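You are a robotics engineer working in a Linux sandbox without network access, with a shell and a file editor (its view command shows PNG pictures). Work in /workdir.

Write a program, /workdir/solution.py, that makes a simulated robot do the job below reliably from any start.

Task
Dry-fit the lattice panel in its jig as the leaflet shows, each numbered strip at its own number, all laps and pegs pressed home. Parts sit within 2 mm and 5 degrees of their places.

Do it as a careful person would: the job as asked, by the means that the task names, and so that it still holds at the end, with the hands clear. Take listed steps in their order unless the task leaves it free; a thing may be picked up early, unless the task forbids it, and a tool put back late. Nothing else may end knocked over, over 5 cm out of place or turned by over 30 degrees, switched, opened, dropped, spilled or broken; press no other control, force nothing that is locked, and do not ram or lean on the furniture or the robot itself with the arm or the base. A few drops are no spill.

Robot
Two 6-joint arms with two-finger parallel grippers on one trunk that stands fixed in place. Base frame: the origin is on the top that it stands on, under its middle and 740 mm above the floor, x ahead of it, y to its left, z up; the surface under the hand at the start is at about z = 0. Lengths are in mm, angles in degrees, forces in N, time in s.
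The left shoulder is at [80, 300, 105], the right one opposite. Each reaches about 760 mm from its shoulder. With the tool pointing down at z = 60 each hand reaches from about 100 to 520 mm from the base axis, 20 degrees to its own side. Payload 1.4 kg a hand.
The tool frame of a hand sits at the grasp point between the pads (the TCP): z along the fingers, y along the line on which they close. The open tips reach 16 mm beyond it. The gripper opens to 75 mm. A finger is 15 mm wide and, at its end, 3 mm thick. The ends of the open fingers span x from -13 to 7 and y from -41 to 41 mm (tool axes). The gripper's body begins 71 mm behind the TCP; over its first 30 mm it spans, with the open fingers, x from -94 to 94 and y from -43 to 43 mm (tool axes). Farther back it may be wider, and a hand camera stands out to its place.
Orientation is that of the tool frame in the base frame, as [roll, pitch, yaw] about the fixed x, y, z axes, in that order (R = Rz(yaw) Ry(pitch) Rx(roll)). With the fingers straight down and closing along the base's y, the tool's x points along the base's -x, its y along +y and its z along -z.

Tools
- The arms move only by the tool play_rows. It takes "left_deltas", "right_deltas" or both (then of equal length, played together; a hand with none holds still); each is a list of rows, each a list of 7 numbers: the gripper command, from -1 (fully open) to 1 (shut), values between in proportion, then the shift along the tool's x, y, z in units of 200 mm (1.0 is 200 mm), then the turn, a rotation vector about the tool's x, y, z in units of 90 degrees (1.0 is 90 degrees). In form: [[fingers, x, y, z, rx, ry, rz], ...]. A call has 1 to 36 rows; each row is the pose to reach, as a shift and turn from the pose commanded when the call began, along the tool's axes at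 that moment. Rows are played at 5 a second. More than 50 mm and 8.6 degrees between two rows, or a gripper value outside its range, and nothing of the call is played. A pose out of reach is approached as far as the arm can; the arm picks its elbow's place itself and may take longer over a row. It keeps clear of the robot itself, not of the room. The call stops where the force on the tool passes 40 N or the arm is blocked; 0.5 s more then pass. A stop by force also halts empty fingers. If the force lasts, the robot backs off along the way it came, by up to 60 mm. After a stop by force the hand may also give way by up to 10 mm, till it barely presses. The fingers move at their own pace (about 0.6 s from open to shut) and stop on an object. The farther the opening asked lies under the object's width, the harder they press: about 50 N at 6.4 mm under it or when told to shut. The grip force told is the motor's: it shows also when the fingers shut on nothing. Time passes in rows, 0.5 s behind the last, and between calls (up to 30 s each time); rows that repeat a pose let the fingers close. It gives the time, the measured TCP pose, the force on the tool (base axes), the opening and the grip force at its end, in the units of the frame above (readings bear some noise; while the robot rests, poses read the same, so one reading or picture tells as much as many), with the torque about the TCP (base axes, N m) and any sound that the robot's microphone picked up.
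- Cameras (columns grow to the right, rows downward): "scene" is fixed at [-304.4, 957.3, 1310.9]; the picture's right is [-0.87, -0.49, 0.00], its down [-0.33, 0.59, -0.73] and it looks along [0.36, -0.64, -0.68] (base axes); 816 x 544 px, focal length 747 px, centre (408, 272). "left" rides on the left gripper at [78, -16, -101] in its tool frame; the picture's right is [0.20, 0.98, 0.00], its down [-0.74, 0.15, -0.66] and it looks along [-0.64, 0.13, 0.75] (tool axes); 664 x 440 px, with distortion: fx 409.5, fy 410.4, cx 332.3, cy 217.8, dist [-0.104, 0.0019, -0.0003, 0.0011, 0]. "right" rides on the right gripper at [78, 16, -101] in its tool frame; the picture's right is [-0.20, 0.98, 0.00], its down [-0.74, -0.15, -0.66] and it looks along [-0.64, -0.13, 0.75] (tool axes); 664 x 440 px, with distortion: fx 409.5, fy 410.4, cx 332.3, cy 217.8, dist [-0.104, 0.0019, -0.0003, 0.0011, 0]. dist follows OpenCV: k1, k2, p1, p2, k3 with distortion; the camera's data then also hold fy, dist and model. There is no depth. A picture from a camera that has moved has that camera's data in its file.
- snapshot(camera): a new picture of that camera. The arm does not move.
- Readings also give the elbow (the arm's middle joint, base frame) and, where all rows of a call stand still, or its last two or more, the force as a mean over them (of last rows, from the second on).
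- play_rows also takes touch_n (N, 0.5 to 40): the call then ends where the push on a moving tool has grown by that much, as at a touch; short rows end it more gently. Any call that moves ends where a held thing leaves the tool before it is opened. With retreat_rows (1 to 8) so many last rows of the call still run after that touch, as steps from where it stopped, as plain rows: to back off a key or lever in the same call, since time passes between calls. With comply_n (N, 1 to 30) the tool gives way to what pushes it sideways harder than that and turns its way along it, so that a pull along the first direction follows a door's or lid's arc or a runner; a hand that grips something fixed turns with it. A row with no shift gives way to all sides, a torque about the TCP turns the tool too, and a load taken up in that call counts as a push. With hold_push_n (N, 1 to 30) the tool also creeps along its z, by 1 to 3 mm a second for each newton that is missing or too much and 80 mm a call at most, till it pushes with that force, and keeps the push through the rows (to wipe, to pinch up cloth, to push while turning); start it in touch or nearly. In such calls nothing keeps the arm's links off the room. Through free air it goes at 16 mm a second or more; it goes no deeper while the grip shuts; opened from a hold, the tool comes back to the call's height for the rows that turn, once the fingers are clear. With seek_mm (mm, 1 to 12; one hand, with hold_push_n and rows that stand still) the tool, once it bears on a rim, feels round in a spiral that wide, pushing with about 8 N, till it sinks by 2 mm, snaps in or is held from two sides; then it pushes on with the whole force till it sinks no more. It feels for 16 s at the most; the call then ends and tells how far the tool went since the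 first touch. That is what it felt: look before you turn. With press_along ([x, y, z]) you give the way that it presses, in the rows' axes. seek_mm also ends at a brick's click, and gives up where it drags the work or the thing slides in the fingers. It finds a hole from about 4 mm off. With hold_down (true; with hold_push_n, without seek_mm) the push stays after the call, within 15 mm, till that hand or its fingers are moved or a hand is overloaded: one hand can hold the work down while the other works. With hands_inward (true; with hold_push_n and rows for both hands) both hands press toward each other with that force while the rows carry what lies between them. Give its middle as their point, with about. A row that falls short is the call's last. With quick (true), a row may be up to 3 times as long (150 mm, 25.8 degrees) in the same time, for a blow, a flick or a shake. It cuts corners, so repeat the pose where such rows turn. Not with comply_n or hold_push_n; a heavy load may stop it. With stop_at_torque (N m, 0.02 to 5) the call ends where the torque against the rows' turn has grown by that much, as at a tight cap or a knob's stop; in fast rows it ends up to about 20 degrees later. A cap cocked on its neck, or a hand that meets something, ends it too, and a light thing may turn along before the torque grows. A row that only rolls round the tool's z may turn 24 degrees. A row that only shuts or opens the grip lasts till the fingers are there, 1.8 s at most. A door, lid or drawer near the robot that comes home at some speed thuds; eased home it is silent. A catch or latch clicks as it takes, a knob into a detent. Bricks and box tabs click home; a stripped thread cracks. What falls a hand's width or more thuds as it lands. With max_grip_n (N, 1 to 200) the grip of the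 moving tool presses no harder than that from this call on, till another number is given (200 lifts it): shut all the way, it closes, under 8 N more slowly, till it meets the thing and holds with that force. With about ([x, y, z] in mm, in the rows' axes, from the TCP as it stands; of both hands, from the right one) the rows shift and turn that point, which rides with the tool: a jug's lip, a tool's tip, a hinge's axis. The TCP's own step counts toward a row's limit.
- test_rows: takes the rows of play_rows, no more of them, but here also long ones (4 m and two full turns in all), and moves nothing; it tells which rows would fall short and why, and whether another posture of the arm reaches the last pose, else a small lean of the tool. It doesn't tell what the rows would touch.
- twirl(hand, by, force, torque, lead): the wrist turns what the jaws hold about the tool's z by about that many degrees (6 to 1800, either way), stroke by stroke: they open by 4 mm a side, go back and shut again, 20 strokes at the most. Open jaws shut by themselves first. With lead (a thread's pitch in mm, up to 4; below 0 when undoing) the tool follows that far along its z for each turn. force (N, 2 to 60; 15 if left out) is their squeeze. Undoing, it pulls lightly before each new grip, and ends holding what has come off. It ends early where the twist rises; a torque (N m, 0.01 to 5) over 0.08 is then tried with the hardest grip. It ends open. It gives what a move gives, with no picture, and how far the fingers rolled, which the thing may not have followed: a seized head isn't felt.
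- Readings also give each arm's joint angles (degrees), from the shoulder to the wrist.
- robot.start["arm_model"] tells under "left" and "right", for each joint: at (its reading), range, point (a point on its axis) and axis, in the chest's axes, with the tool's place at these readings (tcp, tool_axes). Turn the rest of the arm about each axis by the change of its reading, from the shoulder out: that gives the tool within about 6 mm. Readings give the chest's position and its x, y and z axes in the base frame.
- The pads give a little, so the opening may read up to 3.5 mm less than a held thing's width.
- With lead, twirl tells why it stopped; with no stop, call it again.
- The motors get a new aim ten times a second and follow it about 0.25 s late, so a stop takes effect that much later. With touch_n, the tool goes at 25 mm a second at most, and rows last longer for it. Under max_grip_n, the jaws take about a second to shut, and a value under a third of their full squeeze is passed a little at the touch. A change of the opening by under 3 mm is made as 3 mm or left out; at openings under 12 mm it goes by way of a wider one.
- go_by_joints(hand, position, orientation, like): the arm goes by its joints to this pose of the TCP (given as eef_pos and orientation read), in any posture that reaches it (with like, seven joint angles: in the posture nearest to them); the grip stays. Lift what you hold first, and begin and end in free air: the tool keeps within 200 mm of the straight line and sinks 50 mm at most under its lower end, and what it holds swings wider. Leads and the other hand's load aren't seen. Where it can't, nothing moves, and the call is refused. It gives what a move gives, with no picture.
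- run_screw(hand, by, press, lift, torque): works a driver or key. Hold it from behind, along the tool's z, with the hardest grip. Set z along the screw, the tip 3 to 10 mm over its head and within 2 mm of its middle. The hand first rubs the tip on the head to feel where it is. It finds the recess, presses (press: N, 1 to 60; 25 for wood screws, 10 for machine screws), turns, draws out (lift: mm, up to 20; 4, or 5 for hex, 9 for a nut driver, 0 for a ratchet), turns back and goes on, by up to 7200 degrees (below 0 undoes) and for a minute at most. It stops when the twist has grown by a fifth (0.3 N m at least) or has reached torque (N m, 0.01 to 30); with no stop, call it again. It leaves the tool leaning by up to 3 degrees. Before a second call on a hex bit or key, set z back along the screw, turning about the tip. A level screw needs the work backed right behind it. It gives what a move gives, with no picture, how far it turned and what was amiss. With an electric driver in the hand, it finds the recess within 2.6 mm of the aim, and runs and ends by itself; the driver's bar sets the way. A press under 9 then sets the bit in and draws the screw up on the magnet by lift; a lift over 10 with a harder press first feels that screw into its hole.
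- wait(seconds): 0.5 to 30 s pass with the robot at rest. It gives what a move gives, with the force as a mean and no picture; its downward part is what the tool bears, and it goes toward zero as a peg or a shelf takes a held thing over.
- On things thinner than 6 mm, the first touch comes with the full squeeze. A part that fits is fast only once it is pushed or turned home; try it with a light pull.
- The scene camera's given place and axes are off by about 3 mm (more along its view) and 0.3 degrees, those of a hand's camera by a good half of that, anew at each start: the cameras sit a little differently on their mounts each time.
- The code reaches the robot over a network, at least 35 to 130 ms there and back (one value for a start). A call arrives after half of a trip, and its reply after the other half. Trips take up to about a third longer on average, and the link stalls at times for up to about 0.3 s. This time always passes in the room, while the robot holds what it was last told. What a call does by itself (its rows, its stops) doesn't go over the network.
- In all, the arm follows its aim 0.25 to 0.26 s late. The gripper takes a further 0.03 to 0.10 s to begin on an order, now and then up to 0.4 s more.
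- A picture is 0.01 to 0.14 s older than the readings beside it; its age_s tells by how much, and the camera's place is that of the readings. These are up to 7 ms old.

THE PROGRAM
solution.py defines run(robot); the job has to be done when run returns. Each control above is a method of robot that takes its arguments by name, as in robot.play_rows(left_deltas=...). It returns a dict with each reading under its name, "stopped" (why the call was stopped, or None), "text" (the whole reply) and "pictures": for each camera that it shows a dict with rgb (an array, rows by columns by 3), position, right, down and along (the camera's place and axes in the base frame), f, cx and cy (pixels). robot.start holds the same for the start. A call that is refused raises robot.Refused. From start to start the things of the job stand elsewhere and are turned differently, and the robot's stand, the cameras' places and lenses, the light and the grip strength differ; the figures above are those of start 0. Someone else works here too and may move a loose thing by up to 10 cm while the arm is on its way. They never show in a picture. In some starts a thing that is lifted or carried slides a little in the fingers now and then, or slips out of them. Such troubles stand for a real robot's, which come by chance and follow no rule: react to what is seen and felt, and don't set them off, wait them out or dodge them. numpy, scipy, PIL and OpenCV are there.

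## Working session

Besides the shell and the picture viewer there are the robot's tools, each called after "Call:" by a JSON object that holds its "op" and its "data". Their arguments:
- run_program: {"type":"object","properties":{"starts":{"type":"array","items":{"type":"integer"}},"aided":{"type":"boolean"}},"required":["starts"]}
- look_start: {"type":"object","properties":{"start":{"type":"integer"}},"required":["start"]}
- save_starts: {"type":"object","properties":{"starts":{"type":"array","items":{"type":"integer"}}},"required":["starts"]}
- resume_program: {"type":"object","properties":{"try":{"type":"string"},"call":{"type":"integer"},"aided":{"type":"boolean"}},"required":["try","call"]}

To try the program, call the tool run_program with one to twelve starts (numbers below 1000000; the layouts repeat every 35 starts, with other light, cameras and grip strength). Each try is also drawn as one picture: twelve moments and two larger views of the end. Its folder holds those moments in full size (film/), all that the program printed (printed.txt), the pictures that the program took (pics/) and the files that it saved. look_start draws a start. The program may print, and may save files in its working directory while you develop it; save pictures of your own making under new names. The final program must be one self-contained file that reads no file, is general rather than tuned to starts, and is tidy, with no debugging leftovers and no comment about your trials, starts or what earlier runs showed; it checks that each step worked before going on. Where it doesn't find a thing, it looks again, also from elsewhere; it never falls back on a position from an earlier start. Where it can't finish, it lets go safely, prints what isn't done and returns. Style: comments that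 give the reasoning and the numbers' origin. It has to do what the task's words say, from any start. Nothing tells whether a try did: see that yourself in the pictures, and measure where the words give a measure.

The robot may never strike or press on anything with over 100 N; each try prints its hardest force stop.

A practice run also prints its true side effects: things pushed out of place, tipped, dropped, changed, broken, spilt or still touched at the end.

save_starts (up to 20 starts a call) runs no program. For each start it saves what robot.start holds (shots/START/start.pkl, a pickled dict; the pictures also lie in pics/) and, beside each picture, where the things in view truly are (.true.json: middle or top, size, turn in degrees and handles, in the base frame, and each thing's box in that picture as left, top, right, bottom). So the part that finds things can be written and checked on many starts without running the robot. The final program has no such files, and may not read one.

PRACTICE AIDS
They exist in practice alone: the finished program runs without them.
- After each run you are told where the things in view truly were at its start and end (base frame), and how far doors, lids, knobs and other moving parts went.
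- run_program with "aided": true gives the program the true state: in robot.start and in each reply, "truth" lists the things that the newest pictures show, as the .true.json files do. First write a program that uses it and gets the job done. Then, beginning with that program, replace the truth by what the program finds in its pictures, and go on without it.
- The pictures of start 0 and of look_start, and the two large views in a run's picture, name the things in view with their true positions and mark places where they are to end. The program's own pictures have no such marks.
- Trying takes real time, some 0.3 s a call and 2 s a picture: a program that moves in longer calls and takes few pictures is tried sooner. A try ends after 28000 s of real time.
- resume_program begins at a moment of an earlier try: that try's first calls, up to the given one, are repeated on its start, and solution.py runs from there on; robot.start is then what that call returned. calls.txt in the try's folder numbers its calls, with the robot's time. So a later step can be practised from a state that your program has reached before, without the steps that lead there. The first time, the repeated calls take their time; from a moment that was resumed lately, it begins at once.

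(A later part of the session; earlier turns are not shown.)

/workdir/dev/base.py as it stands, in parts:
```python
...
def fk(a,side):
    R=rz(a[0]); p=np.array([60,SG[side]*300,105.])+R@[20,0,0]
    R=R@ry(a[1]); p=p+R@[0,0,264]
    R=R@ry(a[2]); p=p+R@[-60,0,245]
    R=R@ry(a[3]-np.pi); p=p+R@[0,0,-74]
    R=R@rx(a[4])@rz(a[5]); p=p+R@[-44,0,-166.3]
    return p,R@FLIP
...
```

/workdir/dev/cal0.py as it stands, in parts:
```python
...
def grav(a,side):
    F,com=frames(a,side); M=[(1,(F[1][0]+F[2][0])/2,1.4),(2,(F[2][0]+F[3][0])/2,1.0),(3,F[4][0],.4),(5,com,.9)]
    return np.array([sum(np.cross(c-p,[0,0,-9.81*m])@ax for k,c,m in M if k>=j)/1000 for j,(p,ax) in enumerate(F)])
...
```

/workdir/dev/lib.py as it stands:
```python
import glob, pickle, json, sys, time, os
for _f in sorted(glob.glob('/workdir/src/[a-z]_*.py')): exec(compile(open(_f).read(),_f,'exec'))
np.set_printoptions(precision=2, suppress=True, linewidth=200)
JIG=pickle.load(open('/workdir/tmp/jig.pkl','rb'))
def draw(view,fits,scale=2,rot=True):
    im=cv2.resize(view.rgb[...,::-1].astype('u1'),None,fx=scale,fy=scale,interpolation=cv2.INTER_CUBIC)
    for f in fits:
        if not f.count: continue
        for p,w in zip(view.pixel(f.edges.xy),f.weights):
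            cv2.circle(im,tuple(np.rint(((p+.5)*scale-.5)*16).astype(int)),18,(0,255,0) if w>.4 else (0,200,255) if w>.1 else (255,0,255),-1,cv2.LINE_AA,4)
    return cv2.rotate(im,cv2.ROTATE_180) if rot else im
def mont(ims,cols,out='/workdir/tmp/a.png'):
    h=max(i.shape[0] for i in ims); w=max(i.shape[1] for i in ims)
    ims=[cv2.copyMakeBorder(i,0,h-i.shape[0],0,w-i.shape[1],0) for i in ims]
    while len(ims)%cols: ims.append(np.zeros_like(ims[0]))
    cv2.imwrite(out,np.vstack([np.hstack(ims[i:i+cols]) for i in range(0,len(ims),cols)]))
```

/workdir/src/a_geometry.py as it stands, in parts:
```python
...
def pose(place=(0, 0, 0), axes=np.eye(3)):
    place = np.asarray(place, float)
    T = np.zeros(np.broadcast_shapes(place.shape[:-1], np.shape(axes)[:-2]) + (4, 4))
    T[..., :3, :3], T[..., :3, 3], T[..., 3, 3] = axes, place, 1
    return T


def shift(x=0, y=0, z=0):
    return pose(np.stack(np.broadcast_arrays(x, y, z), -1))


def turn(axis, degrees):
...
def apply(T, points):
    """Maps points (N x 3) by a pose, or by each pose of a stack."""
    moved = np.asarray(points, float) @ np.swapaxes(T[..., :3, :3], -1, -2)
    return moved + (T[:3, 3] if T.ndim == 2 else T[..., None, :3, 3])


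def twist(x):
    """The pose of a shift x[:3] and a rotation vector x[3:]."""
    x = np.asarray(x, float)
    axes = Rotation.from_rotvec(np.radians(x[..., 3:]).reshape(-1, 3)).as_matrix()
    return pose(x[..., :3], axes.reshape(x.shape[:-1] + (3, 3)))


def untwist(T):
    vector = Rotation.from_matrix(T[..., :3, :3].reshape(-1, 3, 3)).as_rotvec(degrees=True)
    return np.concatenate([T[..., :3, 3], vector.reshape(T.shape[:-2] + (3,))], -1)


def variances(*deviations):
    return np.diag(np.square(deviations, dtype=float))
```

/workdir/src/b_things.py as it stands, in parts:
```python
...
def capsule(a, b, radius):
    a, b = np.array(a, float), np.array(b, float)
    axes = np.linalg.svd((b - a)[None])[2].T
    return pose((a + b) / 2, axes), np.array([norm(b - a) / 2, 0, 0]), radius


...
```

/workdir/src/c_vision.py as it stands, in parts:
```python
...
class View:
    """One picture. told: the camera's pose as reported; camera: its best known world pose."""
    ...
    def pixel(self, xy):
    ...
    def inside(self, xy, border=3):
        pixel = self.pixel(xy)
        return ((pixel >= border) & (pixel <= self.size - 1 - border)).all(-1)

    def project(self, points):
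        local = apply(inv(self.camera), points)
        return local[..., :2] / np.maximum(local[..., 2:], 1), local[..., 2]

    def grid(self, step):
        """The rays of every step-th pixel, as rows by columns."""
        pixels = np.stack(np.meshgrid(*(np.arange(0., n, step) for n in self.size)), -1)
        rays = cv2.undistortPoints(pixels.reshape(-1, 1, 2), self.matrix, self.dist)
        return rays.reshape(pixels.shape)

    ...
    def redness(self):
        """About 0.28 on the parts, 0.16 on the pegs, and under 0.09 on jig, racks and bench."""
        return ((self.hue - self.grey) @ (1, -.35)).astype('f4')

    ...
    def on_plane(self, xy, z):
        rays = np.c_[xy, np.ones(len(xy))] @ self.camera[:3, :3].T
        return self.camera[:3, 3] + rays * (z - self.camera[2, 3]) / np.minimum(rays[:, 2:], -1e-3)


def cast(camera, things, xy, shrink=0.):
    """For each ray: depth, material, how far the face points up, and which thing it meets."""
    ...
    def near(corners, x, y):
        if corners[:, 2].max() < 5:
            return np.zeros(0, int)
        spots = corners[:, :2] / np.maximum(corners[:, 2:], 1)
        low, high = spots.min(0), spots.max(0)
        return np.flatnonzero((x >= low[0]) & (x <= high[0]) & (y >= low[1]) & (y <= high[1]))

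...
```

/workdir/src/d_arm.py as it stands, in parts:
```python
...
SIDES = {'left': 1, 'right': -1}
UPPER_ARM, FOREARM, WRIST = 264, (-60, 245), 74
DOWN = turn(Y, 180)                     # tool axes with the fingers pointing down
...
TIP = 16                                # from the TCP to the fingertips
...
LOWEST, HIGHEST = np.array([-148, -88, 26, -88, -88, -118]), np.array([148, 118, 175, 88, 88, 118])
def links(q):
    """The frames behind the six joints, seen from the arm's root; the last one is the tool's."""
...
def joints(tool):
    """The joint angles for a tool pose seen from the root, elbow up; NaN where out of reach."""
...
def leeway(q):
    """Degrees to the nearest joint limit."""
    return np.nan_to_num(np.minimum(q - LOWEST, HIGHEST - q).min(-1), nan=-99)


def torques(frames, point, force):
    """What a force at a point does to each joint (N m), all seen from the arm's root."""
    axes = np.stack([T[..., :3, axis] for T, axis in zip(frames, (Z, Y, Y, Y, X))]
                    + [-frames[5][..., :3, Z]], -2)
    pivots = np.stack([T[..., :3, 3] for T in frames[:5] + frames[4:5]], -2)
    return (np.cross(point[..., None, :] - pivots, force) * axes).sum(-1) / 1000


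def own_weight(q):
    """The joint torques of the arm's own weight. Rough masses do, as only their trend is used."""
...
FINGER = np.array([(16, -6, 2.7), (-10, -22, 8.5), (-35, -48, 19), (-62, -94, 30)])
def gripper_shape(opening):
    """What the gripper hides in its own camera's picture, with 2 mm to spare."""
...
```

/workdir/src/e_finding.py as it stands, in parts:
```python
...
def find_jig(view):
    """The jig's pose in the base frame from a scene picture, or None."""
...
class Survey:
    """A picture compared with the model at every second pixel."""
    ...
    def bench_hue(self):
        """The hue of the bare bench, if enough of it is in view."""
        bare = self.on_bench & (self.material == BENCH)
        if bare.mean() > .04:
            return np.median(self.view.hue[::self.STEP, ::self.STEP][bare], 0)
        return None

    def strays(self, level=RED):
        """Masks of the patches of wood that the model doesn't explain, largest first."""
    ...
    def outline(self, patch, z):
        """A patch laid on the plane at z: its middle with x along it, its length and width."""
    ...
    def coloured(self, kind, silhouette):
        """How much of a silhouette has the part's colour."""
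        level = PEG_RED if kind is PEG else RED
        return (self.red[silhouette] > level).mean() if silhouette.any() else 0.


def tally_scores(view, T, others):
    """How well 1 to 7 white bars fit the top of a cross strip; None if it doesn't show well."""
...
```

```bash
cd /workdir && cat >> src/d_arm.py <<'EOF'
def hand_balls(side, opening):
    """Balls (x, y, z, radius) that fill the hand, in the tool's axes; bulky bits get some room."""
    balls = []
    for z in (14.6, 11, 6.5, 1, -6, -14, -24, -37, -54):
        back, thickness = (np.interp(-z, -FINGER[:, 0], FINGER[:, k]) for k in (1, 2))
        radius = thickness / 2
        balls += [(x, sign * (opening / 2 + radius), z, radius) for sign in (-1, 1)
                  for x in np.linspace(back + radius, 5.5 - radius, 4)]
    balls += [(x, y, -77, 19) for x in (-80, -44, -8) for y in (-32, 0, 32)]
    balls += [(-44, 0, z, 38) for z in (-110, -145)]
    balls += [(x, -SIDES[side] * 16, -115, radius) for x, radius in ((20, 14), (50, 14), (87, 27))]
    return np.array(balls)


# Balls that fill the arm, for each link of links() in its own axes, with 5 mm to spare.
LINK_BALLS = {1: [(0, 0, z, 45) for z in (70, 135, 200)] + [(0, 0, 264, 62)],
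              2: [(-55, 0, 35, 55), (-60, 0, 105, 43), (-60, 0, 175, 40), (-60, 0, 245, 45)],
              3: [(0, 0, -WRIST, 42), (85, 0, -WRIST, 46)]}
# Folded up and back, the arm is clear of the bench, of the walls and of the other arm's work.
PARKED = np.array([20, -45, 100, 84, 0, 0])


class Calibration:
    """Where the tool truly is for given readings, learnt from pictures of the jig.

    The unknowns, six of each, with what is usual for these arms: the pose of the root, the
    joints' zero errors, their bending under load (degrees per N m), their play (degrees to either
    side), and the pose of the camera on its mount.
    """

    USUAL = np.array([0] * 12 + [0, .04, 0, .75, .8, 0] + [.13, .04, .03, .05, .06, .03] + [0] * 6)
    SPREAD = np.array([8, 8, 5, .7, .7, .7, 1.5, 1, 1, 2.5, 3, 3, 0, .04, .06, .3, .3, 0,
                       .06, .03, .03, .03, .03, .03, 1.2, 1.2, 1.2, .17, .17, .17])
    SCATTER = np.array([.3, .3, .3, .06, .06, .06])  # what this model leaves unexplained

    def __init__(self, root, mount):
        self.nominal_root, self.nominal_mount = root, mount
        self.z = np.zeros(len(self.USUAL))  # the unknowns, in units of their spread
        self.covariance = np.eye(len(self.z))
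        self.sightings = []

    def unknowns(self, z=None):
        return np.split(self.USUAL + self.SPREAD * (self.z if z is None else z), 5, -1)

    @property
    def root(self):
        return self.nominal_root @ twist(self.unknowns()[0])

    @property
    def mount(self):
        return self.nominal_mount @ twist(self.unknowns()[4])

    def true_joints(self, q, heading=0, z=None):
        _, zero, bending, play, _ = self.unknowns(z)
        return q + zero + bending * own_weight(q) - play * heading

    def readings(self, true, heading=0):
        q = 2 * true - self.true_joints(true, heading)
        return q + true - self.true_joints(q, heading)

    def tool(self, q, heading=0):
        return self.root @ links(self.true_joints(q, heading))[-1]

    def camera(self, q, heading, z):
        root, *_, mount = self.unknowns(z)
        return (self.nominal_root @ twist(root) @ links(self.true_joints(q, heading, z))[-1]
                @ self.nominal_mount @ twist(mount))

    def slopes(self, q, heading):
        """The camera's poses for stacked readings, and their twists for each unknown."""
        step = 1e-3
        trials = self.z + np.vstack([0 * self.z, step * np.eye(len(self.z))])
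        cameras = self.camera(q[:, None], heading[:, None], trials)
        twists = untwist(inv(cameras[:, :1]) @ cameras[:, 1:])
        return cameras[:, 0], twists.swapaxes(1, 2) / step

    def expect(self, q, heading):
        """The camera's pose, and the covariance of a twist about it."""
        (camera,), (J,) = self.slopes(q[None], heading[None])
        return camera, J @ self.covariance @ J.T + variances(*2 * self.SCATTER)

    def learn(self, q, heading, camera, information):
        """Adds a measured camera pose. Those taken near the newest one count most."""
        self.sightings.append((q, heading, camera, np.linalg.inv(information + 1e-6 * np.eye(6))))
        qs, headings, cameras, covariances = (np.array(a) for a in zip(*self.sightings))
        distance = np.tanh(norm(qs - q, axis=1) / 30)
        firmness = np.linalg.inv(covariances + variances(*self.SCATTER)
                                 * (1 + 8 * distance[:, None, None]))
        for count in range(4):
            expected, J = self.slopes(qs, headings)
            misses = untwist(inv(expected) @ cameras)
            surprise = np.einsum('ni,nij,nj->n', misses, firmness, misses) if count else 0 * distance
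            weighted = J.swapaxes(1, 2) @ firmness / (1 + surprise / 16)[:, None, None]
            self.covariance = np.linalg.inv((weighted @ J).sum(0) + np.eye(len(self.z)))
            self.z = self.z + self.covariance @ ((weighted @ misses[..., None]).sum(0)[:, 0]
                                                 - self.z)


class Trouble(Exception):
    """A step didn't go as planned; the caller looks again and makes a new plan."""


class Arm:
    """Moves one arm along paths of joint readings. Poses given to it are true world poses."""

    FRICTION = np.array([.25, .5, .45, .3, .3, .3])   # degrees by which the joints trail
    STIFFNESS = np.radians([80, 80, 80, 15, 15, 15])  # N m per degree of that trailing

    def __init__(self, robot, side):
        self.robot, self.side = robot, side
        self.root = shift(60, 300 * SIDES[side], 105)  # in the base frame
        self.calibration = self.load = None
        self.heading = np.zeros(6)  # which way each joint last moved, -1 to 1
        self.opening = 75
        self.read(robot.start)
        self.plan = self.aim = self.q  # where the joints should be, and what they are told
        self.adrift = True             # the pose that the robot counts rows from isn't known

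    def read(self, reply):
        axes = Rotation.from_euler('xyz', reply[self.side + '_orientation'], degrees=True)
        self.q = joints(inv(self.root) @ pose(reply[self.side + '_eef_pos'], axes.as_matrix()))
        self.gap = reply[self.side + '_opening']
        self.force = np.array(reply[self.side + '_contact_force'])

    @property
    def tool(self):
        return self.calibration.tool(self.q, self.heading)

    @property
    def planned(self):
        return self.calibration.tool(self.plan, self.heading)

    def solve(self, tools, heading=0):
        true = joints(inv(self.calibration.root) @ tools)
        return self.calibration.readings(true, heading)

    def anchor(self):
        """Rows count from the commanded pose; go_by_joints is the way to set that outright."""
        tool = self.root @ links(self.plan)[-1]
        angles = Rotation.from_matrix(tool[:3, :3]).as_euler('xyz', degrees=True)
        try:
            self.read(self.robot.go_by_joints(hand=self.side, position=tool[:3, 3].tolist(),
                                              orientation=angles.tolist()))
        except self.robot.Refused:
            return
        self.aim, self.adrift = self.plan, False

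    def play(self, aims):
        """Sends joint aims as rows, five a second."""
        for start in range(0, len(aims), 36):
            batch = np.array(aims[start:start + 36])
            steps = untwist(inv(links(self.aim)[-1]) @ links(batch)[-1])
            rows = np.c_[np.full(len(batch), 1 - self.opening / 37.5),
                         steps[:, :3] / 200, steps[:, 3:] / 90]
            before = self.q
            try:
                reply = self.robot.play_rows(**{self.side + '_deltas': rows.tolist()})
            except self.robot.Refused as refusal:
                self.plan = self.aim
                raise Trouble(f'the {self.side} arm refused a move: {refusal}')
            self.read(reply)
            # A joint turns back only once its aim has crossed the band of friction.
            follower = before
            for aim in batch:
                moved = follower.clip(aim - self.FRICTION, aim + self.FRICTION) - follower
                follower, self.heading = follower + moved, (self.heading + moved / .15).clip(-1, 1)
            self.aim = batch[-1]
            if reply['stopped'] or 'out of reach' in reply['text']:
                self.plan = self.aim = self.q
                self.adrift = True
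                raise Trouble(f'the {self.side} arm was stopped: {reply["stopped"] or "at its reach"}')

    def follow(self, path, extra=0):
        """Plays a path with each aim a little ahead of its joint, to make up for the friction."""
        lead = (self.aim - self.plan).clip(-self.FRICTION, self.FRICTION)
        aims = []
        for step in np.diff([self.plan, *path], axis=0):
            lead = (lead + step / .08 * self.FRICTION).clip(-self.FRICTION, self.FRICTION)
            aims.append(lead)
        self.plan = path[-1]
        self.play(path + np.array(aims) + extra)

    def sweep(self, waypoints):
        """Goes through waypoints by the joints, easing in and out so that no corner is cut."""
        path = []
        for a, b in zip([self.plan, *waypoints], waypoints):
            tools = links(np.linspace(a, b, 11))[-1]
            steps = untwist(inv(tools[:-1]) @ tools[1:])
            # Rows may be 50 mm and 8.6 degrees apart; the easing is 1.5 times as fast mid-way.
            rows = 15 * max(norm(steps[:, :3], axis=1).max() / 42,
                            norm(steps[:, 3:], axis=1).max() / 7.2)
            t = np.linspace(0, 1, int(rows) + 3)[1:, None]
            path += list(a + (b - a) * t * t * (3 - 2 * t))
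        self.follow(np.array(path + path[-1:]))

    def line(self, target, step=8):
        """The readings along a straight line of the tool, so many mm apart at the most."""
        start = self.planned
        way = untwist(inv(start) @ target)
        count = int(max(norm(way[:3]) / step, norm(way[3:]) / step * 3)) + 1
        path = self.solve(start @ twist(way * np.arange(1, count + 1)[:, None] / count),
                          self.heading)
        if leeway(path).min() < 0:
            raise Trouble(f'the {self.side} arm does not reach that far')
        return path

    def move(self, *targets, step=8):
        start, path = self.plan, []
        try:
            for target in targets:
                path += list(self.line(target, step))
                self.plan = path[-1]
        finally:
            self.plan = start
        self.follow(np.array(path + path[-1:]))

    def settle(self, target, tolerance=.7, tries=3):
        """Works the joints that have stuck short of a pose or gone past it."""
        for _ in range(tries):
            miss = untwist(inv(target) @ self.tool)
            if norm(miss[:3]) < tolerance and norm(miss[3:]) < tolerance / 2:
                return
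            self.plan = self.solve(target, self.heading)
            error, lead = self.plan - self.q, self.aim - self.q
            lead = np.sign(error) * np.maximum(lead * np.sign(error), .8 * self.FRICTION)
            self.play([np.where(np.abs(error) > .07, self.plan + lead, self.q)] * 2)

    def pushing(self, point, force):
        """How far the aims have to lie beyond the joints to exert a force at a point."""
        root = inv(self.calibration.root)
        frames = links(self.calibration.true_joints(self.plan))
        return torques(frames, apply(root, point), root[:3, :3] @ force) / self.STIFFNESS

    def grip(self, opening):
        self.opening = opening
        self.play([self.aim] * 3)


EOF
cat > src/f_planning.py <<'EOF'
# ------------------------------------------------------------------------------------------------
# Planning: room for the arm, ways through it, places to look from, and grasps
# ------------------------------------------------------------------------------------------------

def up(T, height):
    return shift(z=height) @ T


class Space:
    """The obstacles for one arm."""

    def __init__(self, arm, blocks):
        self.arm = arm
        frames, self.halves, self.radii = (np.array(a) for a in zip(*blocks))
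        self.frames = inv(frames)

    def distance(self, points):
        """From each point (N x 3) to the nearest obstacle."""
        nearest = np.full(len(points), 200.)
        low, high = points.min(0), points.max(0)
        middles = apply(self.frames, [(low + high) / 2])[:, 0]
        close = (norm(np.maximum(np.abs(middles) - self.halves, 0), axis=1) - self.radii
                 < norm(high - low) / 2 + 120)
        for frame, half, radius in zip(self.frames[close], self.halves[close], self.radii[close]):
            beyond = np.abs(points @ frame[:3, :3].T + frame[:3, 3]) - half
            deepest = np.maximum(np.maximum(beyond[:, 0], beyond[:, 1]), beyond[:, 2])
            outside = np.maximum(beyond, 0)
            away = np.sqrt(np.einsum('ij,ij->i', outside, outside)) + np.minimum(deepest, 0)
            nearest = np.minimum(nearest, away - radius)
        return nearest

    def clearance(self, q, opening, load=None):
        """The least gap around arm, hand and load (kind, pose in the tool), for stacked q."""
        calibration = self.arm.calibration
        frames = [calibration.root @ T for T in links(calibration.true_joints(q))]
        hand = hand_balls(self.arm.side, opening)
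        if load:
            hand = np.vstack([hand, part_balls(*load)])
        groups = [(frames[5], hand)] + [(frames[k], np.array(b)) for k, b in LINK_BALLS.items()]
        least = np.full(len(q), 200.)
        for frame, balls in groups:
            middles = apply(frame, balls[:, :3])
            gaps = self.distance(middles.reshape(-1, 3)).reshape(len(q), -1) - balls[:, 3]
            least = np.minimum(least, gaps.min(1))
        # The hand against the arm's own foot and upper arm.
        for frame, zs, radius in ((frames[0], (-105, 0), 42), (frames[1], (0, UPPER_ARM), 44)):
            local = apply(inv(frame) @ frames[5], hand[:, :3])
            local[..., 2] -= local[..., 2].clip(*zs)
            least = np.minimum(least, (norm(local, axis=2) - hand[:, 3]).min(1) - radius)
        return least

    def route(self, goal, opening, load, margin):
        """Waypoints from where the arm is to goal; None if no way is found."""
        ends = np.array([self.arm.plan, goal])
        end_tools, end_gaps = links(ends)[-1], self.clearance(ends, opening, load)

        def free(a, b):
            q = np.linspace(a, b, int(np.abs(b - a) @ (1, 1, .8, .5, .5, .4) / 2) + 3)
            # The full margin can't be had at ends that lie close to something; it is built up.
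            away = norm(links(q)[-1][:, None, :3, 3] - end_tools[:, :3, 3], axis=2)
            needed = np.minimum((np.minimum(end_gaps, margin) - 1 + .12 * away).min(1), margin)
            return all((self.clearance(q[part], opening, load) >= needed[part]).all()
                       for part in (slice(2, None, 5), slice(None)) if len(q[part]))

        if free(*ends):
            return [goal]
        for attempt in range(150):
            heights = np.full(2, 30. * (attempt + 1)) if attempt < 4 else RANDOM.uniform(0, 200, 2)
            stops = [raised(q, height) for q, height in zip(ends, heights)]
            if attempt >= 4:
                scatter = RANDOM.normal(0, min(attempt / 3, 25), (3, 6)) * (1, .6, .6, 1, 1, 2)
                stops = np.array([stops[0], np.mean(stops, 0), stops[1]]) \
                    + scatter * [[.3], [1], [.3]]
            way = [ends[0], *np.clip(stops, LOWEST + 3, HIGHEST - 3), goal]
            if all(free(a, b) for a, b in zip(way, way[1:])):
                for k in range(len(way) - 2, 0, -1):
                    if free(way[k - 1], way[k + 1]):
                        del way[k]
                return way[1:]
        return None


def raised(q, height):
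    """The posture with the wrist so much higher, drawn in where the reach runs out."""
    tool = links(q)[-1]
    inward = -tool[:3, 3] * (1, 1, 0) / norm(tool[:2, 3])
    trials = joints(pose((0, 0, height) + np.arange(0, 200, 10)[:, None] * inward) @ tool)
    usable = trials[:, 2] > LOWEST[2] + 3
    return trials[usable.argmax()] if usable.any() else q


def part_balls(kind, T):
    if kind is PEG:
        return np.c_[apply(T, [(0, 0, z) for z in np.linspace(4, 31, 5)]), np.full(5, 4.5)]
    xs = np.linspace(-1, 1, int(kind.length / 14)) * (kind.length / 2 - 6)
    ys, zs, radius = ((-8, 8), (8,), 9.5) if kind.width > kind.height else ((0,), (5, 13), 6)
    middles = list(itertools.product(xs, ys, zs))
    return np.c_[apply(T, middles), np.full(len(middles), radius)]


def viewpoints(arm, view, points, weights, distances, opening):
    """Postures that show weighted points, and how well: nothing hidden, from above and near."""
    count = 5000
    targets = points[RANDOM.choice(len(points), count, p=weights / weights.sum())]
    targets[::2] = weights @ points / weights.sum()
    root = arm.calibration.root
    swing = np.degrees(np.arctan2(*(targets[:, :2] - root[:2, 3]).T[::-1]))
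    tools = (turn(Z, swing + RANDOM.uniform(-150, 150, count)) @ turn(X, RANDOM.normal(0, 15, count))
             @ DOWN @ turn(Y, RANDOM.uniform(-35, 35, count)))
    cameras = tools @ arm.calibration.mount
    rays = np.c_[RANDOM.uniform(-.5, .5, count), RANDOM.uniform(-.4, 0, count), np.ones(count)]
    rays *= RANDOM.uniform(*distances, count)[:, None] / norm(rays, axis=1, keepdims=True)
    cameras[:, :3, 3] = targets - (cameras[:, :3, :3] @ rays[..., None])[..., 0]
    q = arm.solve(cameras @ inv(arm.calibration.mount))
    keep = np.flatnonzero(leeway(q) > 5)[:500]
    q, cameras = q[keep], cameras[keep]

    local = apply(inv(cameras), points)
    xy = local[..., :2] / np.maximum(local[..., 2:], 1)
    step = 8
    rays = view.grid(step)
    hand = [(gripper_shape(opening + 4), up(inv(arm.calibration.mount), 1000))]
    hidden = (cast(shift(z=1000), hand, rays.reshape(-1, 2))[3] == 0).reshape(rays.shape[:2])
    column, row = np.moveaxis((view.pixel(xy) / step).round().astype(int), -1, 0)
    seen = view.inside(xy, 20) & ~hidden[row.clip(0, len(hidden) - 1),
                                         column.clip(0, hidden.shape[1] - 1)]
    distance = norm(local, axis=2)
    steepness = (cameras[:, None, 2, 3] - points[:, 2]) / distance
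    quality = ((steepness - .4) / .4).clip(0, 1) * (1.2 * distances[1] / distance).clip(0, 1) ** 3
    return q, (seen * quality) @ weights


def grasps(kind):
    """Tool poses on an upright part, and what speaks against each.

    The fingers close across the part. They may lean along it: leaning outward adds reach.
    """
    tools, costs = [], []
    flips = (0, 180) if len(kind.alike) == 1 else (0,)
    depths = (kind.depth, 5.5) if kind in (CROSS, LONG) else (kind.depth,)
    for hold, lean, flip, depth in itertools.product(kind.holds, range(-20, 41, 10), flips, depths):
        tool = turn(Z, flip) @ DOWN @ turn(Y, -lean)
        tips = apply(tool, [(-6, 0, TIP), (5.5, 0, TIP)])
        # The middle of the pads' contact with the part goes to the hold.
        middle = tips[:, 0].mean() + tool[0, 2] / tool[2, 2] * depth / 2
        tools.append(shift(hold - middle, 0, kind.height - depth - tips[:, 2].min()) @ tool)
        costs.append((lean / 20) ** 2 + (hold / 40) ** 2 + 1.5 * (kind.depth - depth))
    return np.array(tools), np.array(costs)


HOVER = 32  # lifts a part out of any rack or notch with 15 mm to spare


def strain(arm, tools):
    """What speaks against working at these tool poses; inf if they are out of reach."""
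    q = arm.solve(np.stack([tools, up(tools, HOVER + 4)]))
    room = leeway(q).min(0)
    return np.where(room > 3, 12 / np.maximum(room, 3), np.inf), q[0]


EOF
OMP_NUM_THREADS=1 python3 -c "
exec(open('dev/lib.py').read())
exec(open('dev/base.py').read().split('LOG=')[0])
q=np.array([20,30,90,50,10,40.]); T=shift(60,300,105)@links(q)[-1]; print(T[:3],fk(np.radians(q),'left'),joints(links(q)[-1]))
src=open('dev/cal0.py').read(); exec(src[src.index('def frames'):src.index('for side in')]); print(grav(np.radians(q),'left'),own_weight(q))
print((shift(60,300,105)@links(PARKED*1.)[-1])[:3])
"
```

```text
[[ -0.47  -0.87   0.1  438.46]
 [ -0.85   0.48   0.22 438.84]
 [ -0.24   0.02  -0.97  18.24]] (array([438.46, 438.84,  18.24]), array([[-0.47, -0.87,  0.1 ],
       [-0.85,  0.48,  0.22],
       [-0.24,  0.02, -0.97]])) [20. 30. 90. 50. 10. 40.]
[ 0.    8.35  4.47  0.19 -0.04  0.  ] [ 0.    8.31  4.43  0.15 -0.    0.  ]
[[ -0.71  -0.34   0.62 176.56]
 [ -0.26   0.94   0.22 342.43]
 [ -0.66   0.    -0.75 271.13]]
```

```bash
cd /workdir && cat > src/g_workshop.py <<'EOF'
# ------------------------------------------------------------------------------------------------
# What is known about the bench, and how the arms look at it
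# ------------------------------------------------------------------------------------------------

class Part:
    def __init__(self, kind):
        self.kind = kind
        self.pose = None            # on the bench, in a rack or in the jig; None if held or lost
        self.fitted = False
        self.tallies = np.zeros(7)  # summed evidence for the numbers 1 to 7

    @property
    def thing(self):
        return self.kind.shape, self.pose

    @property
    def number(self):
        """The number on a cross strip, once it has been read beyond doubt."""
        second, best = np.sort(self.tallies)[-2:]
        return int(self.tallies.argmax()) + 1 if best > .8 and best - second > .05 else None


def middle(kind, T):
    return T @ shift(z=kind.height / 2)


class Workshop:
    CELL = 12

    def __init__(self, robot):
        self.robot = robot
        self.arms = [Arm(robot, side) for side in SIDES]
        self.parts = [Part(kind) for kind in KINDS for _ in range(kind.count)]
        self.base = None   # the base frame's pose in the world
        self.views = {}    # each camera's last picture
        # How much each cell of the bench is worth a look, and how often it has had one in vain.
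        x0, x1, y0, y1 = BENCH_AREA
        self.cells = np.array(list(itertools.product(range(x0 + 20, x1 - 20, self.CELL),
                                                     range(y0 + 20, y1 - 20, self.CELL), [12])))
        self.interest = np.ones(len(self.cells))
        self.puzzled = np.zeros(len(self.cells))

    # ---- the model ----

    def things(self, without=None):
        return FIXTURE + [LEAFLET] + [part.thing for part in self.parts
                                      if part.pose is not None and part is not without]

    def blocks(self, without=None):
        """Obstacles other than the arms' moving links."""
        found = [(T @ frame, half, radius) for shape, T in self.things(without) + [ROOM]
                 for frame, half, radius in shape.blocks]
        mast = [capsule((0, 0, 0), (0, 0, 15), 52), capsule((0, 0, 15), (0, 0, 90), 40),
                capsule((0, 0, 90), (-155, 0, 550), 30), capsule((-155, 0, 550), (-110, 0, 690), 80)]
        return found + [(self.base @ frame, half, radius) for frame, half, radius in mast]

    def space(self, arm, without=None, parked=False):
        """The obstacles for an arm, with the other one as it stands or as if it were parked."""
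        other, = (each for each in self.arms if each is not arm)
        q = self.parking(other) if parked else other.q
        frames = [other.calibration.root @ T for T in links(other.calibration.true_joints(q))]
        balls = {0: [(0, 0, z, 46) for z in (-90, -45, 0)], **LINK_BALLS,
                 5: hand_balls(other.side, other.opening)[-22:]}
        limbs = [(frames[k] @ pose(ball[:3]), np.zeros(3), ball[3])
                 for k in balls for ball in balls[k]]
        if not parked:
            limbs.append((frames[5] @ shift(-10, 0, -10), np.array([16, other.opening / 2 + 8, 26]), 0))
        return Space(arm, self.blocks(without) + limbs)

    def missing(self, kind=None):
        held = [arm.load[0] for arm in self.arms if arm.load]
        return [part for part in self.parts
                if part.pose is None and part not in held and kind in (None, part.kind)]

    def wonder(self, points, radius, worth):
        """Makes the cells near some points worth a look."""
        points = points[::len(points) // 200 + 1]
        near = norm(self.cells[:, None, :2] - points[:, :2], axis=2).min(1) < radius
        self.interest[near] = np.maximum(self.interest[near], worth * .4 ** self.puzzled[near])
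        return near

    def lose(self, part):
        """A part isn't where it was; someone may have moved it by up to 10 cm."""
        self.wonder(apply(part.pose, part.kind.shape.corners), 110, 30)
        part.pose, part.fitted, part.tallies = None, False, np.zeros(7)

    # ---- moving about ----

    @staticmethod
    def parking(arm):
        return PARKED * (SIDES[arm.side], 1, 1, 1, 1, 1.)

    def travel(self, arm, goal, opening=None, alone=True):
        """Takes an arm to a posture, keeping clear of everything; the other arm parks first."""
        for other in self.arms:
            if alone and other is not arm and np.abs(other.plan - self.parking(other)).max() > 1:
                self.travel(other, self.parking(other), alone=False)
        if arm.adrift:
            arm.anchor()
        opening = arm.opening if opening is None or arm.load else opening
        load = arm.load and (arm.load[0].kind, arm.load[1])
        width = arm.gap if load else max(opening, arm.opening)
        # Until an arm is calibrated, its fingertips may be 25 mm from where they are read.
        margins = (16, 9) if len(arm.calibration.sightings) > 1 else (45, 30)
        space = self.space(arm)
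        way = next(filter(None, (space.route(goal, width, load, m) for m in margins)), None)
        if way is None:
            raise Trouble(f'no free way for the {arm.side} arm')
        arm.opening = opening
        arm.sweep(way)

    def look_at(self, points, weights=None, arms=None, distances=(230, 330), variety=0.):
        """Takes a picture from where a free hand sees the points best."""
        weights = np.ones(len(points)) if weights is None else weights
        options = []
        for arm in arms or [arm for arm in self.arms if not arm.load]:
            q, worth = viewpoints(arm, self.views[arm.side], points, weights, distances, 12)
            worth = worth / weights.sum() * (1 - np.abs(q - arm.plan).max(1, initial=0) / 1500)
            for seen, *_ in arm.calibration.sightings[-5:]:
                worth *= 1 - variety * np.exp(-(norm(q - seen, axis=1) / 70) ** 2)
            best = np.argsort(-worth)[:60]
            margin = 25 if len(arm.calibration.sightings) > 1 else 55
            if len(best):
                free = self.space(arm, parked=True).clearance(q[best], 12) > margin
                options += [(worth[k], arm, q[k]) for k in best[free][:3]]
        for _, arm, q in sorted(options, key=lambda option: -option[0]):
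            try:
                self.travel(arm, q, 12)
            except Trouble:
                continue
            return self.look(arm)
        raise Trouble('no place to look from')

    # ---- looking ----

    def look(self, arm):
        """A picture from a hand. Whatever shows of the jig in it also calibrates that arm."""
        view = View(self.robot.snapshot(camera=arm.side)['pictures'][arm.side])
        view.grey, self.views[arm.side] = self.views[arm.side].grey, view
        calibration = arm.calibration
        arm.q = joints(inv(arm.root) @ view.told @ inv(MOUNTS[arm.side]))
        hand = [(gripper_shape(arm.gap), pose())]
        if arm.load:
            hand.append((arm.load[0].kind.shape, arm.load[1]))

        def aim(camera):
            view.camera = camera
            view.hand = [(shape, camera @ inv(calibration.mount) @ T) for shape, T in hand]

        camera, doubt = calibration.expect(arm.q, arm.heading)
        aim(camera)
        known = [part for part in self.parts if part.pose is not None]
        landmarks = FIXTURE + [part.thing for part in known if part.fitted]
        others = [LEAFLET] + [part.thing for part in known if not part.fitted] + view.hand
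        if len(calibration.sightings) < 2:
            others += STOCK
        else:
            doubt = 4 * doubt
        fit = Fit(view, landmarks, others, camera, doubt)
        view.anchored = fit.share > .45 and fit.count > (50 if calibration.sightings else 200)
        if view.anchored:
            aim(camera @ inv(twist(fit.x)))
            calibration.learn(arm.q, arm.heading, view.camera, fit.information)
        return view

    def survey(self, view, without=None):
        survey = Survey(view, self.things(without))
        grey = survey.bench_hue()
        if grey is not None and len(view.hand):
            view.grey = grey
            survey.red = view.redness()[::survey.STEP, ::survey.STEP]
        return survey

    def match(self, survey, kind, T, spread):
        """Fits a part near a pose: the fitted pose and a score, or None if it isn't there."""
        fit = Fit(survey.view, [(kind.shape, T)], survey.things, middle(kind, T), variances(*spread))
        T = fit.move @ T
        silhouette = survey.silhouette(kind, T)
        if fit.share < .4 or fit.count < 20 or survey.coloured(kind, silhouette) < .6:
            return None
        # Wood right beside it means that the true part is longer, or lies elsewhere.
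        mask = silhouette.astype('u1')
        rim = (cv2.dilate(mask, np.ones((11, 11))) > cv2.dilate(mask, np.ones((5, 5))))
        rim &= ~np.isin(survey.material, (WOOD, DOWEL, BLACK, PAPER))
        if survey.coloured(STILE, rim) > .06:
            return None
        return T, (fit.share - .3) * fit.count

    def shown(self, survey, kind, T):
        """How much of a part's length is in view, and how many of its ends."""
        points = apply(T, [(x, 0, kind.height) for x in np.linspace(-.5, .5, 21) * kind.length])
        xy, depth = survey.view.project(points)
        seen = survey.view.inside(xy, 6) & (cast(survey.view.camera, survey.things, xy)[0] > depth - 3)
        return seen.mean(), int(seen[0]) + int(seen[-1])

    def identify(self, survey, patch):
        """The missing part that a patch of wood is, with its pose; None if that isn't clear."""
        support = np.percentile(survey.points[patch][:, 2], 40)
        found = []
        for kind in KINDS:
            if kind is PEG or not self.missing(kind):
                continue
            frame, length, _ = survey.outline(patch, support + kind.height / 2)
            spare = (kind.length - length) / 2
            if spare < -12:
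                continue
            flips = (0, 180) if len(kind.alike) == 1 else (0,)
            for offset, flip in itertools.product((0,) if spare < 5 else (-spare, spare), flips):
                T = frame @ shift(offset, 0, -kind.height / 2) @ turn(Z, flip)
                if survey.coloured(kind, survey.silhouette(kind, T)) > .45:
                    result = self.match(survey, kind, T, (5, 3, 1, .3, .3, 2))
                    found += [(result[1], kind, result[0])] if result else []
        if found:
            _, kind, T = max(found, key=lambda each: each[0])
            share, ends = self.shown(survey, kind, T)
            if ends == 2 and share > .6 or ends == 1 and share * kind.length > 200:
                return self.missing(kind)[0], T
        return None

    def take_stock(self, view):
        """Updates all that is known about the loose parts from a hand's picture."""
        for part in self.parts:
            if part.pose is not None and not part.fitted:
                survey = self.survey(view, part)
                silhouette = survey.silhouette(part.kind, part.pose)
                if self.well_seen(survey, part.kind, part.pose) \
                        and survey.coloured(part.kind, silhouette) < .3:
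                    self.lose(part)
        survey = self.survey(view)
        for kind, slots in SLOTS.items():
            for slot in slots:
                taken = any(part.pose is not None and norm(part.pose[:3, 3] - slot[:3, 3]) < 12
                            for part in self.parts)
                if taken or not self.missing(kind) or not self.well_seen(survey, kind, slot):
                    continue
                if self.match(survey, kind, slot, (1.2 if kind is not PEG else .3, .4, .4, .3, .3, .3)):
                    self.missing(kind)[0].pose = slot
                    survey = self.survey(view)
        for _ in range(6):
            found = next(filter(None, (self.identify(survey, patch)
                                       for patch in survey.strays()[:5])), None)
            if found is None:
                break
            found[0].pose = found[1]
            survey = self.survey(view)
        for part in self.parts:
            if part.kind is CROSS and part.pose is not None and not part.fitted:
                self.read_number(view, part)

        xy, depth = view.project(self.cells)
        seen = view.inside(xy, 15) & (depth < 500) & (view.camera[2, 3] > .45 * depth)
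        seen[seen] = cast(view.camera, view.hand + [LEAFLET], xy[seen])[0] > depth[seen] - 5
        self.interest[seen] *= .02
        for patch in survey.strays():
            self.puzzled[self.wonder(view.on_plane(survey.rays[patch], 12), 45, 100)] += 1

    def well_seen(self, survey, kind, T):
        centre = middle(kind, T)[:3, 3]
        eye = survey.view.camera[:3, 3] - centre
        return self.shown(survey, kind, T)[0] > .6 and norm(eye) < 420 and eye[2] > .45 * norm(eye)

    def read_number(self, view, part):
        scores = tally_scores(view, part.pose, self.things(part) + view.hand)
        if scores is not None and scores.max() > part.tallies.max():
            part.tallies = scores

    def scan_scene(self):
        """Notes where the scene camera, too coarse to tell parts apart, shows unexplained wood."""
        view = View(self.robot.snapshot(camera='scene')['pictures']['scene'])
        view.camera, view.grey = self.views['scene'].camera, self.views['scene'].grey
        survey = Survey(view, self.things())
        for patch in survey.strays():
            self.wonder(view.on_plane(survey.rays[patch], 9), 25, 100)

    def search(self, wanted):
        """Looks about until the wanted parts are found; says whether they are."""
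        for attempt in range(30):
            if all(part.pose is not None for part in wanted):
                return True
            if attempt % 10 == 5:
                self.scan_scene()
            self.interest = np.maximum(self.interest, .01)
            chosen = RANDOM.choice(len(self.cells), 400, p=self.interest / self.interest.sum())
            try:
                self.take_stock(self.look_at(self.cells[chosen]))
            except Trouble:
                self.interest[chosen] *= .3
        return all(part.pose is not None for part in wanted)

    def begin(self):
        """Finds the jig, and calibrates both arms on it."""
        self.views = {name: View(picture) for name, picture in self.robot.start['pictures'].items()}
        jig = find_jig(self.views['scene'])
        for arm in self.arms:  # up and back, which is safe wherever things stand
            arm.anchor()
            arm.sweep([raised(arm.plan, 80).clip(LOWEST + 3, HIGHEST - 3), self.parking(arm)])
        for _ in range(3):
            view = View(self.robot.snapshot(camera='scene')['pictures']['scene'])
            found = find_jig(view)
            if found is not None:
                jig, self.views['scene'] = found, view
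                break
        if jig is None:
            raise Trouble('the jig was not found')
        self.base = inv(jig)
        for arm in self.arms:
            arm.calibration = Calibration(self.base @ arm.root, MOUNTS[arm.side])
        self.scan_scene()
        for arm in self.arms:
            # The jig's half and the racks on this arm's side, from five different directions.
            ys = (-190, 50) if arm.side == 'right' else (50, 420)
            points = np.array(list(itertools.product(np.linspace(-110, 170, 8),
                                                     np.linspace(*ys, 8), [FENCE])))
            for _ in range(12):
                view = self.look_at(points, arms=[arm], distances=(200, 330), variety=.9)
                if len(arm.calibration.sightings) > 2:
                    self.take_stock(view)
                if len(arm.calibration.sightings) == 5:
                    break
            else:
                raise Trouble(f'the {arm.side} camera does not make out the jig')


EOF
cat > dev/build.sh <<'EOF'
#!/bin/bash
# usage: dev/build.sh [dev files to append]  -> solution.py
cd /workdir; cat src/[a-z]_*.py "$@" > solution.py; python3 -m py_compile solution.py && rm -rf __pycache__
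EOF
chmod +x dev/build.sh
cat > dev/dbg.py <<'EOF'

# ---- dev only ----
import pickle, time, traceback
np.set_printoptions(precision=2, suppress=True, linewidth=200)
class Spy:
    def __init__(s, robot): s.r=robot; s.start=robot.start; s.Refused=robot.Refused; s.n=0; s.pics=0; s.truth=None; s.clock=0
    def __getattr__(s, name):
        def call(**kw):
            s.n+=1; rep=getattr(s.r,name)(**kw); s.last=rep; s.clock=rep.get('clock',s.clock)
            if name=='snapshot': s.pics+=1; s.truth=rep.get('truth')
            if rep.get('stopped') or 'out of reach' in rep['text'] or 'sound' in rep['text'] or 'heard' in rep['text']: print('  !',s.n,[l for l in rep['text'].split('\n') if not l.startswith(('left_','right_','chest','clock','left j','right j'))])
            return rep
        return call
LOOKS=[]
_Fit=Fit
class Fit(_Fit):
    last=None
    def __init__(s,*a): super().__init__(*a); Fit.last=s
_look=Workshop.look
def look(self,arm):
    v=_look(self,arm); f=Fit.last
    if VERBOSE or (f.count>50 and not v.anchored): print('   look',self.robot.n,arm.side,f.x,round(f.share,2),f.count)
    LOOKS.append(dict(n=self.robot.n,side=arm.side,camera=v.camera,q=arm.q,aim=arm.aim,heading=arm.heading,gap=arm.gap,anchored=v.anchored,info=f.information,mount=arm.calibration.mount,load=arm.load and (arm.load[0].kind.name,arm.load[1]),grey=v.grey,
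        parts=[(p.kind.name,p.pose,p.fitted) for p in self.parts],truth=self.robot.truth,base=self.base))
    return v
Workshop.look=look
VERBOSE=True
def listing(w):
    for p in w.parts: print('  ',p.kind.name,None if p.pose is None else untwist(inv(w.base)@p.pose),p.number or '',p.tallies if p.kind is CROSS else '')
def dump(): pickle.dump(LOOKS,open('looks.pkl','wb'))
EOF
cat > dev/x1.py <<'EOF'
def run(robot):
    w=Workshop(Spy(robot)); t=time.process_time()
    try:
        w.begin(); print('begun',w.robot.n,w.robot.pics,w.robot.clock,time.process_time()-t)
        for a in w.arms: print(a.calibration.unknowns(),np.sqrt(np.diag(a.calibration.covariance))*a.calibration.SPREAD)
        print(w.search(w.parts)); listing(w); print('found',w.robot.n,w.robot.pics,w.robot.clock,time.process_time()-t)
    except Exception: traceback.print_exc()
    dump()
EOF
dev/build.sh dev/dbg.py dev/x1.py
```

```text
(no output)
```

Call:
{"op": "run_program", "data": {"starts": [3]}}

```text
start 3: the program ran to its end; ended at 409 s after 123 calls; force stops 0; side effects: none; picture: runs/009_start3/film.png
truly, at the start (base frame, mm): frame stile middle [321.0, -219.0, 8.0], turned -5.0 degrees; frame rail middle [352.0, -410.0, 8.0], turned 60.0 degrees; frame stile middle [346.0, -291.0, 8.0], turned -2.0 degrees; frame rail middle [513.0, -419.0, 8.0], turned -45.0 degrees; numbered cross strip middle [147.0, 181.0, 9.0], turned -69.0 degrees; numbered cross strip middle [253.0, 305.0, 16.0], turned -90.0 degrees; numbered cross strip middle [310.0, 222.0, 9.0], turned 6.0 degrees; numbered cross strip middle [335.0, 305.0, 16.0], turned -90.0 degrees; numbered cross strip middle [376.0, 305.0, 16.0], turned -90.0 degrees; numbered cross strip middle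 [417.0, 305.0, 16.0], turned -90.0 degrees; numbered cross strip middle [458.0, 305.0, 16.0], turned -90.0 degrees; long notched strip middle [461.0, 15.0, 16.0], turned -90.0 degrees; long notched strip middle [499.0, 15.0, 16.0], turned -90.0 degrees; corner peg middle [267.0, 420.0, 23.0], turned -90.0 degrees; corner peg middle [312.0, 420.0, 23.0], turned -90.0 degrees; corner peg middle [357.0, 420.0, 23.0], turned -90.0 degrees
truly, at the end (base frame, mm): frame stile middle [321.0, -219.0, 8.0], turned -5.0 degrees; frame rail middle [352.0, -410.0, 8.0], turned 60.0 degrees; frame stile middle [346.0, -291.0, 8.0], turned -2.0 degrees; frame rail middle [513.0, -419.0, 8.0], turned -45.0 degrees; numbered cross strip middle [147.0, 181.0, 9.0], turned -69.0 degrees; numbered cross strip middle [253.0, 305.0, 16.0], turned -90.0 degrees; numbered cross strip middle [310.0, 222.0, 9.0], turned 6.0 degrees; numbered cross strip middle [335.0, 305.0, 16.0], turned -90.0 degrees; numbered cross strip middle [376.0, 305.0, 16.0], turned -90.0 degrees; numbered cross strip middle [417.0, 305.0, 16.0], turned -90.0 degrees; numbered cross strip middle [458.0, 305.0, 16.0], turned -90.0 degrees; long notched strip middle [461.0, 15.0, 16.0], turned -90.0 degrees; long notched strip middle [499.0, 15.0, 16.0], turned -90.0 degrees; corner peg middle [267.0, 420.0, 23.0], turned -90.0 degrees; corner peg middle [312.0, 420.0, 23.0], turned -90.0 degrees; corner peg middle [357.0, 420.0, 23.0], turned -90.0 degrees
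ok 61 left [ 0.91 -1.72 -0.22 -0.33 -0.23  0.11] 0.94 51
   look 63 left [ 0.18  0.16 -0.59  0.07 -0.27  0.01] 0.7 403
   look 67 right [-0.16  0.13 -0.04 -0.03 -0.03 -0.04] 0.92 35
   look 69 right [-0.86 -1.19  0.31 -0.23  0.08  0.05] 0.69 193
   look 73 left [-0.04  0.19 -0.12  0.02  0.07  0.01] 0.83 321
   look 77 right [ 0.36 -0.08 -0.05 -0.09  0.06 -0.02] 0.86 217
   look 83 left [ 1.08  1.54 -0.23  0.2  -0.09 -0.08] 0.66 297
   look 88 right [-0.33 -0.15  0.08 -0.03  0.06  0.03] 0.42 192
   look 90 right [-0.15 -0.47 -1.55  0.11 -0.1   0.01] 0.62 295
   look 94 left [ 0.8   0.45 -0.2   0.09 -0.1  -0.05] 0.59 210
   look 96 left [-0.37 -0.52  0.3  -0.1  -0.01  0.03] 0.88 195
   look 98 left [ 0.68  0.21 -0.05  0.09 -0.02 -0.03] 0.72 424
   look 102 right [-2.56 -0.52  0.25 -0.12  0.21  0.01] 0.72 307
   look 105 left [-0.11 -0.1   0.41 -0.07  0.13  0.06] 0.84 291
   look 107 left [-0.    0.06 -0.2  -0.01 -0.17 -0.05] 0.74 481
   look 109 left [-0.18 -0.34  0.11  0.08 -0.1  -0.12] 0.95 77
   look 113 right [-0.72 -0.46  0.69  0.05 -0.11 -0.03] 0.97 38
   look 116 left [ 0.29 -0.07 -0.46 -0.01  0.02  0.07] 0.93 20
   look 118 left [ 0.31  0.   -0.13 -0.02 -0.01  0.02] 0.86 312
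   look 121 left [-0.1   0.05  0.14 -0.02  0.01  0.01] 0.84 414
   look 123 left [-0.18  0.21  0.08  0.1  -0.    0.01] 0.82 344
False
   stile [ 317.48 -226.06   -2.87   -0.17   -0.09   -5.39]  
   stile [ 342.95 -297.67   -2.82   -0.09   -0.12   -1.83]  
   rail [ 510.38 -425.87   -2.74   -0.19   -0.1   -44.84]  
   rail [ 348.6  -418.58   -2.02    0.03    0.15   59.77]  
   peg [398.49 413.95   2.96   0.05   0.06   0.09]  
   peg None  
   peg None  
   peg None  
   cross strip [331.17 298.84   4.94   0.08   0.01  90.09] 3 [0.51 0.57 0.99 0.57 0.67 0.32 0.46]
   cross strip [372.17 298.91   4.9    0.08   0.01  90.09] 7 [0.24 0.17 0.44 0.2  0.64 0.29 0.98]
   cross strip [413.17 298.97   4.86   0.08   0.01  90.09] 2 [0.5  0.99 0.54 0.61 0.32 0.43 0.14]
   cross strip [249.17 298.72   5.03   0.08   0.01  90.09] 1 [0.99 0.52 0.51 0.3  0.36 0.18 0.25]
   cross strip [ 306.03  216.05   -2.63    0.03    0.11 -173.54] 6 [0.18 0.41 0.35 0.65 0.55 0.99 0.47]
   cross strip [142.79 174.11  -2.47  -0.03   0.07 110.85]  [0. 0. 0. 0. 0. 0. 0.]
   cross strip [454.17 299.03   4.81   0.08   0.01  90.09] 5 [0.35 0.35 0.66 0.51 0.97 0.47 0.68]
   long strip [457.61   9.04   4.58   0.08   0.01  90.09]  
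   long strip [495.61   9.09   4.54   0.08   0.01  90.09]  
found 123 45 408.8 28.183715727
```

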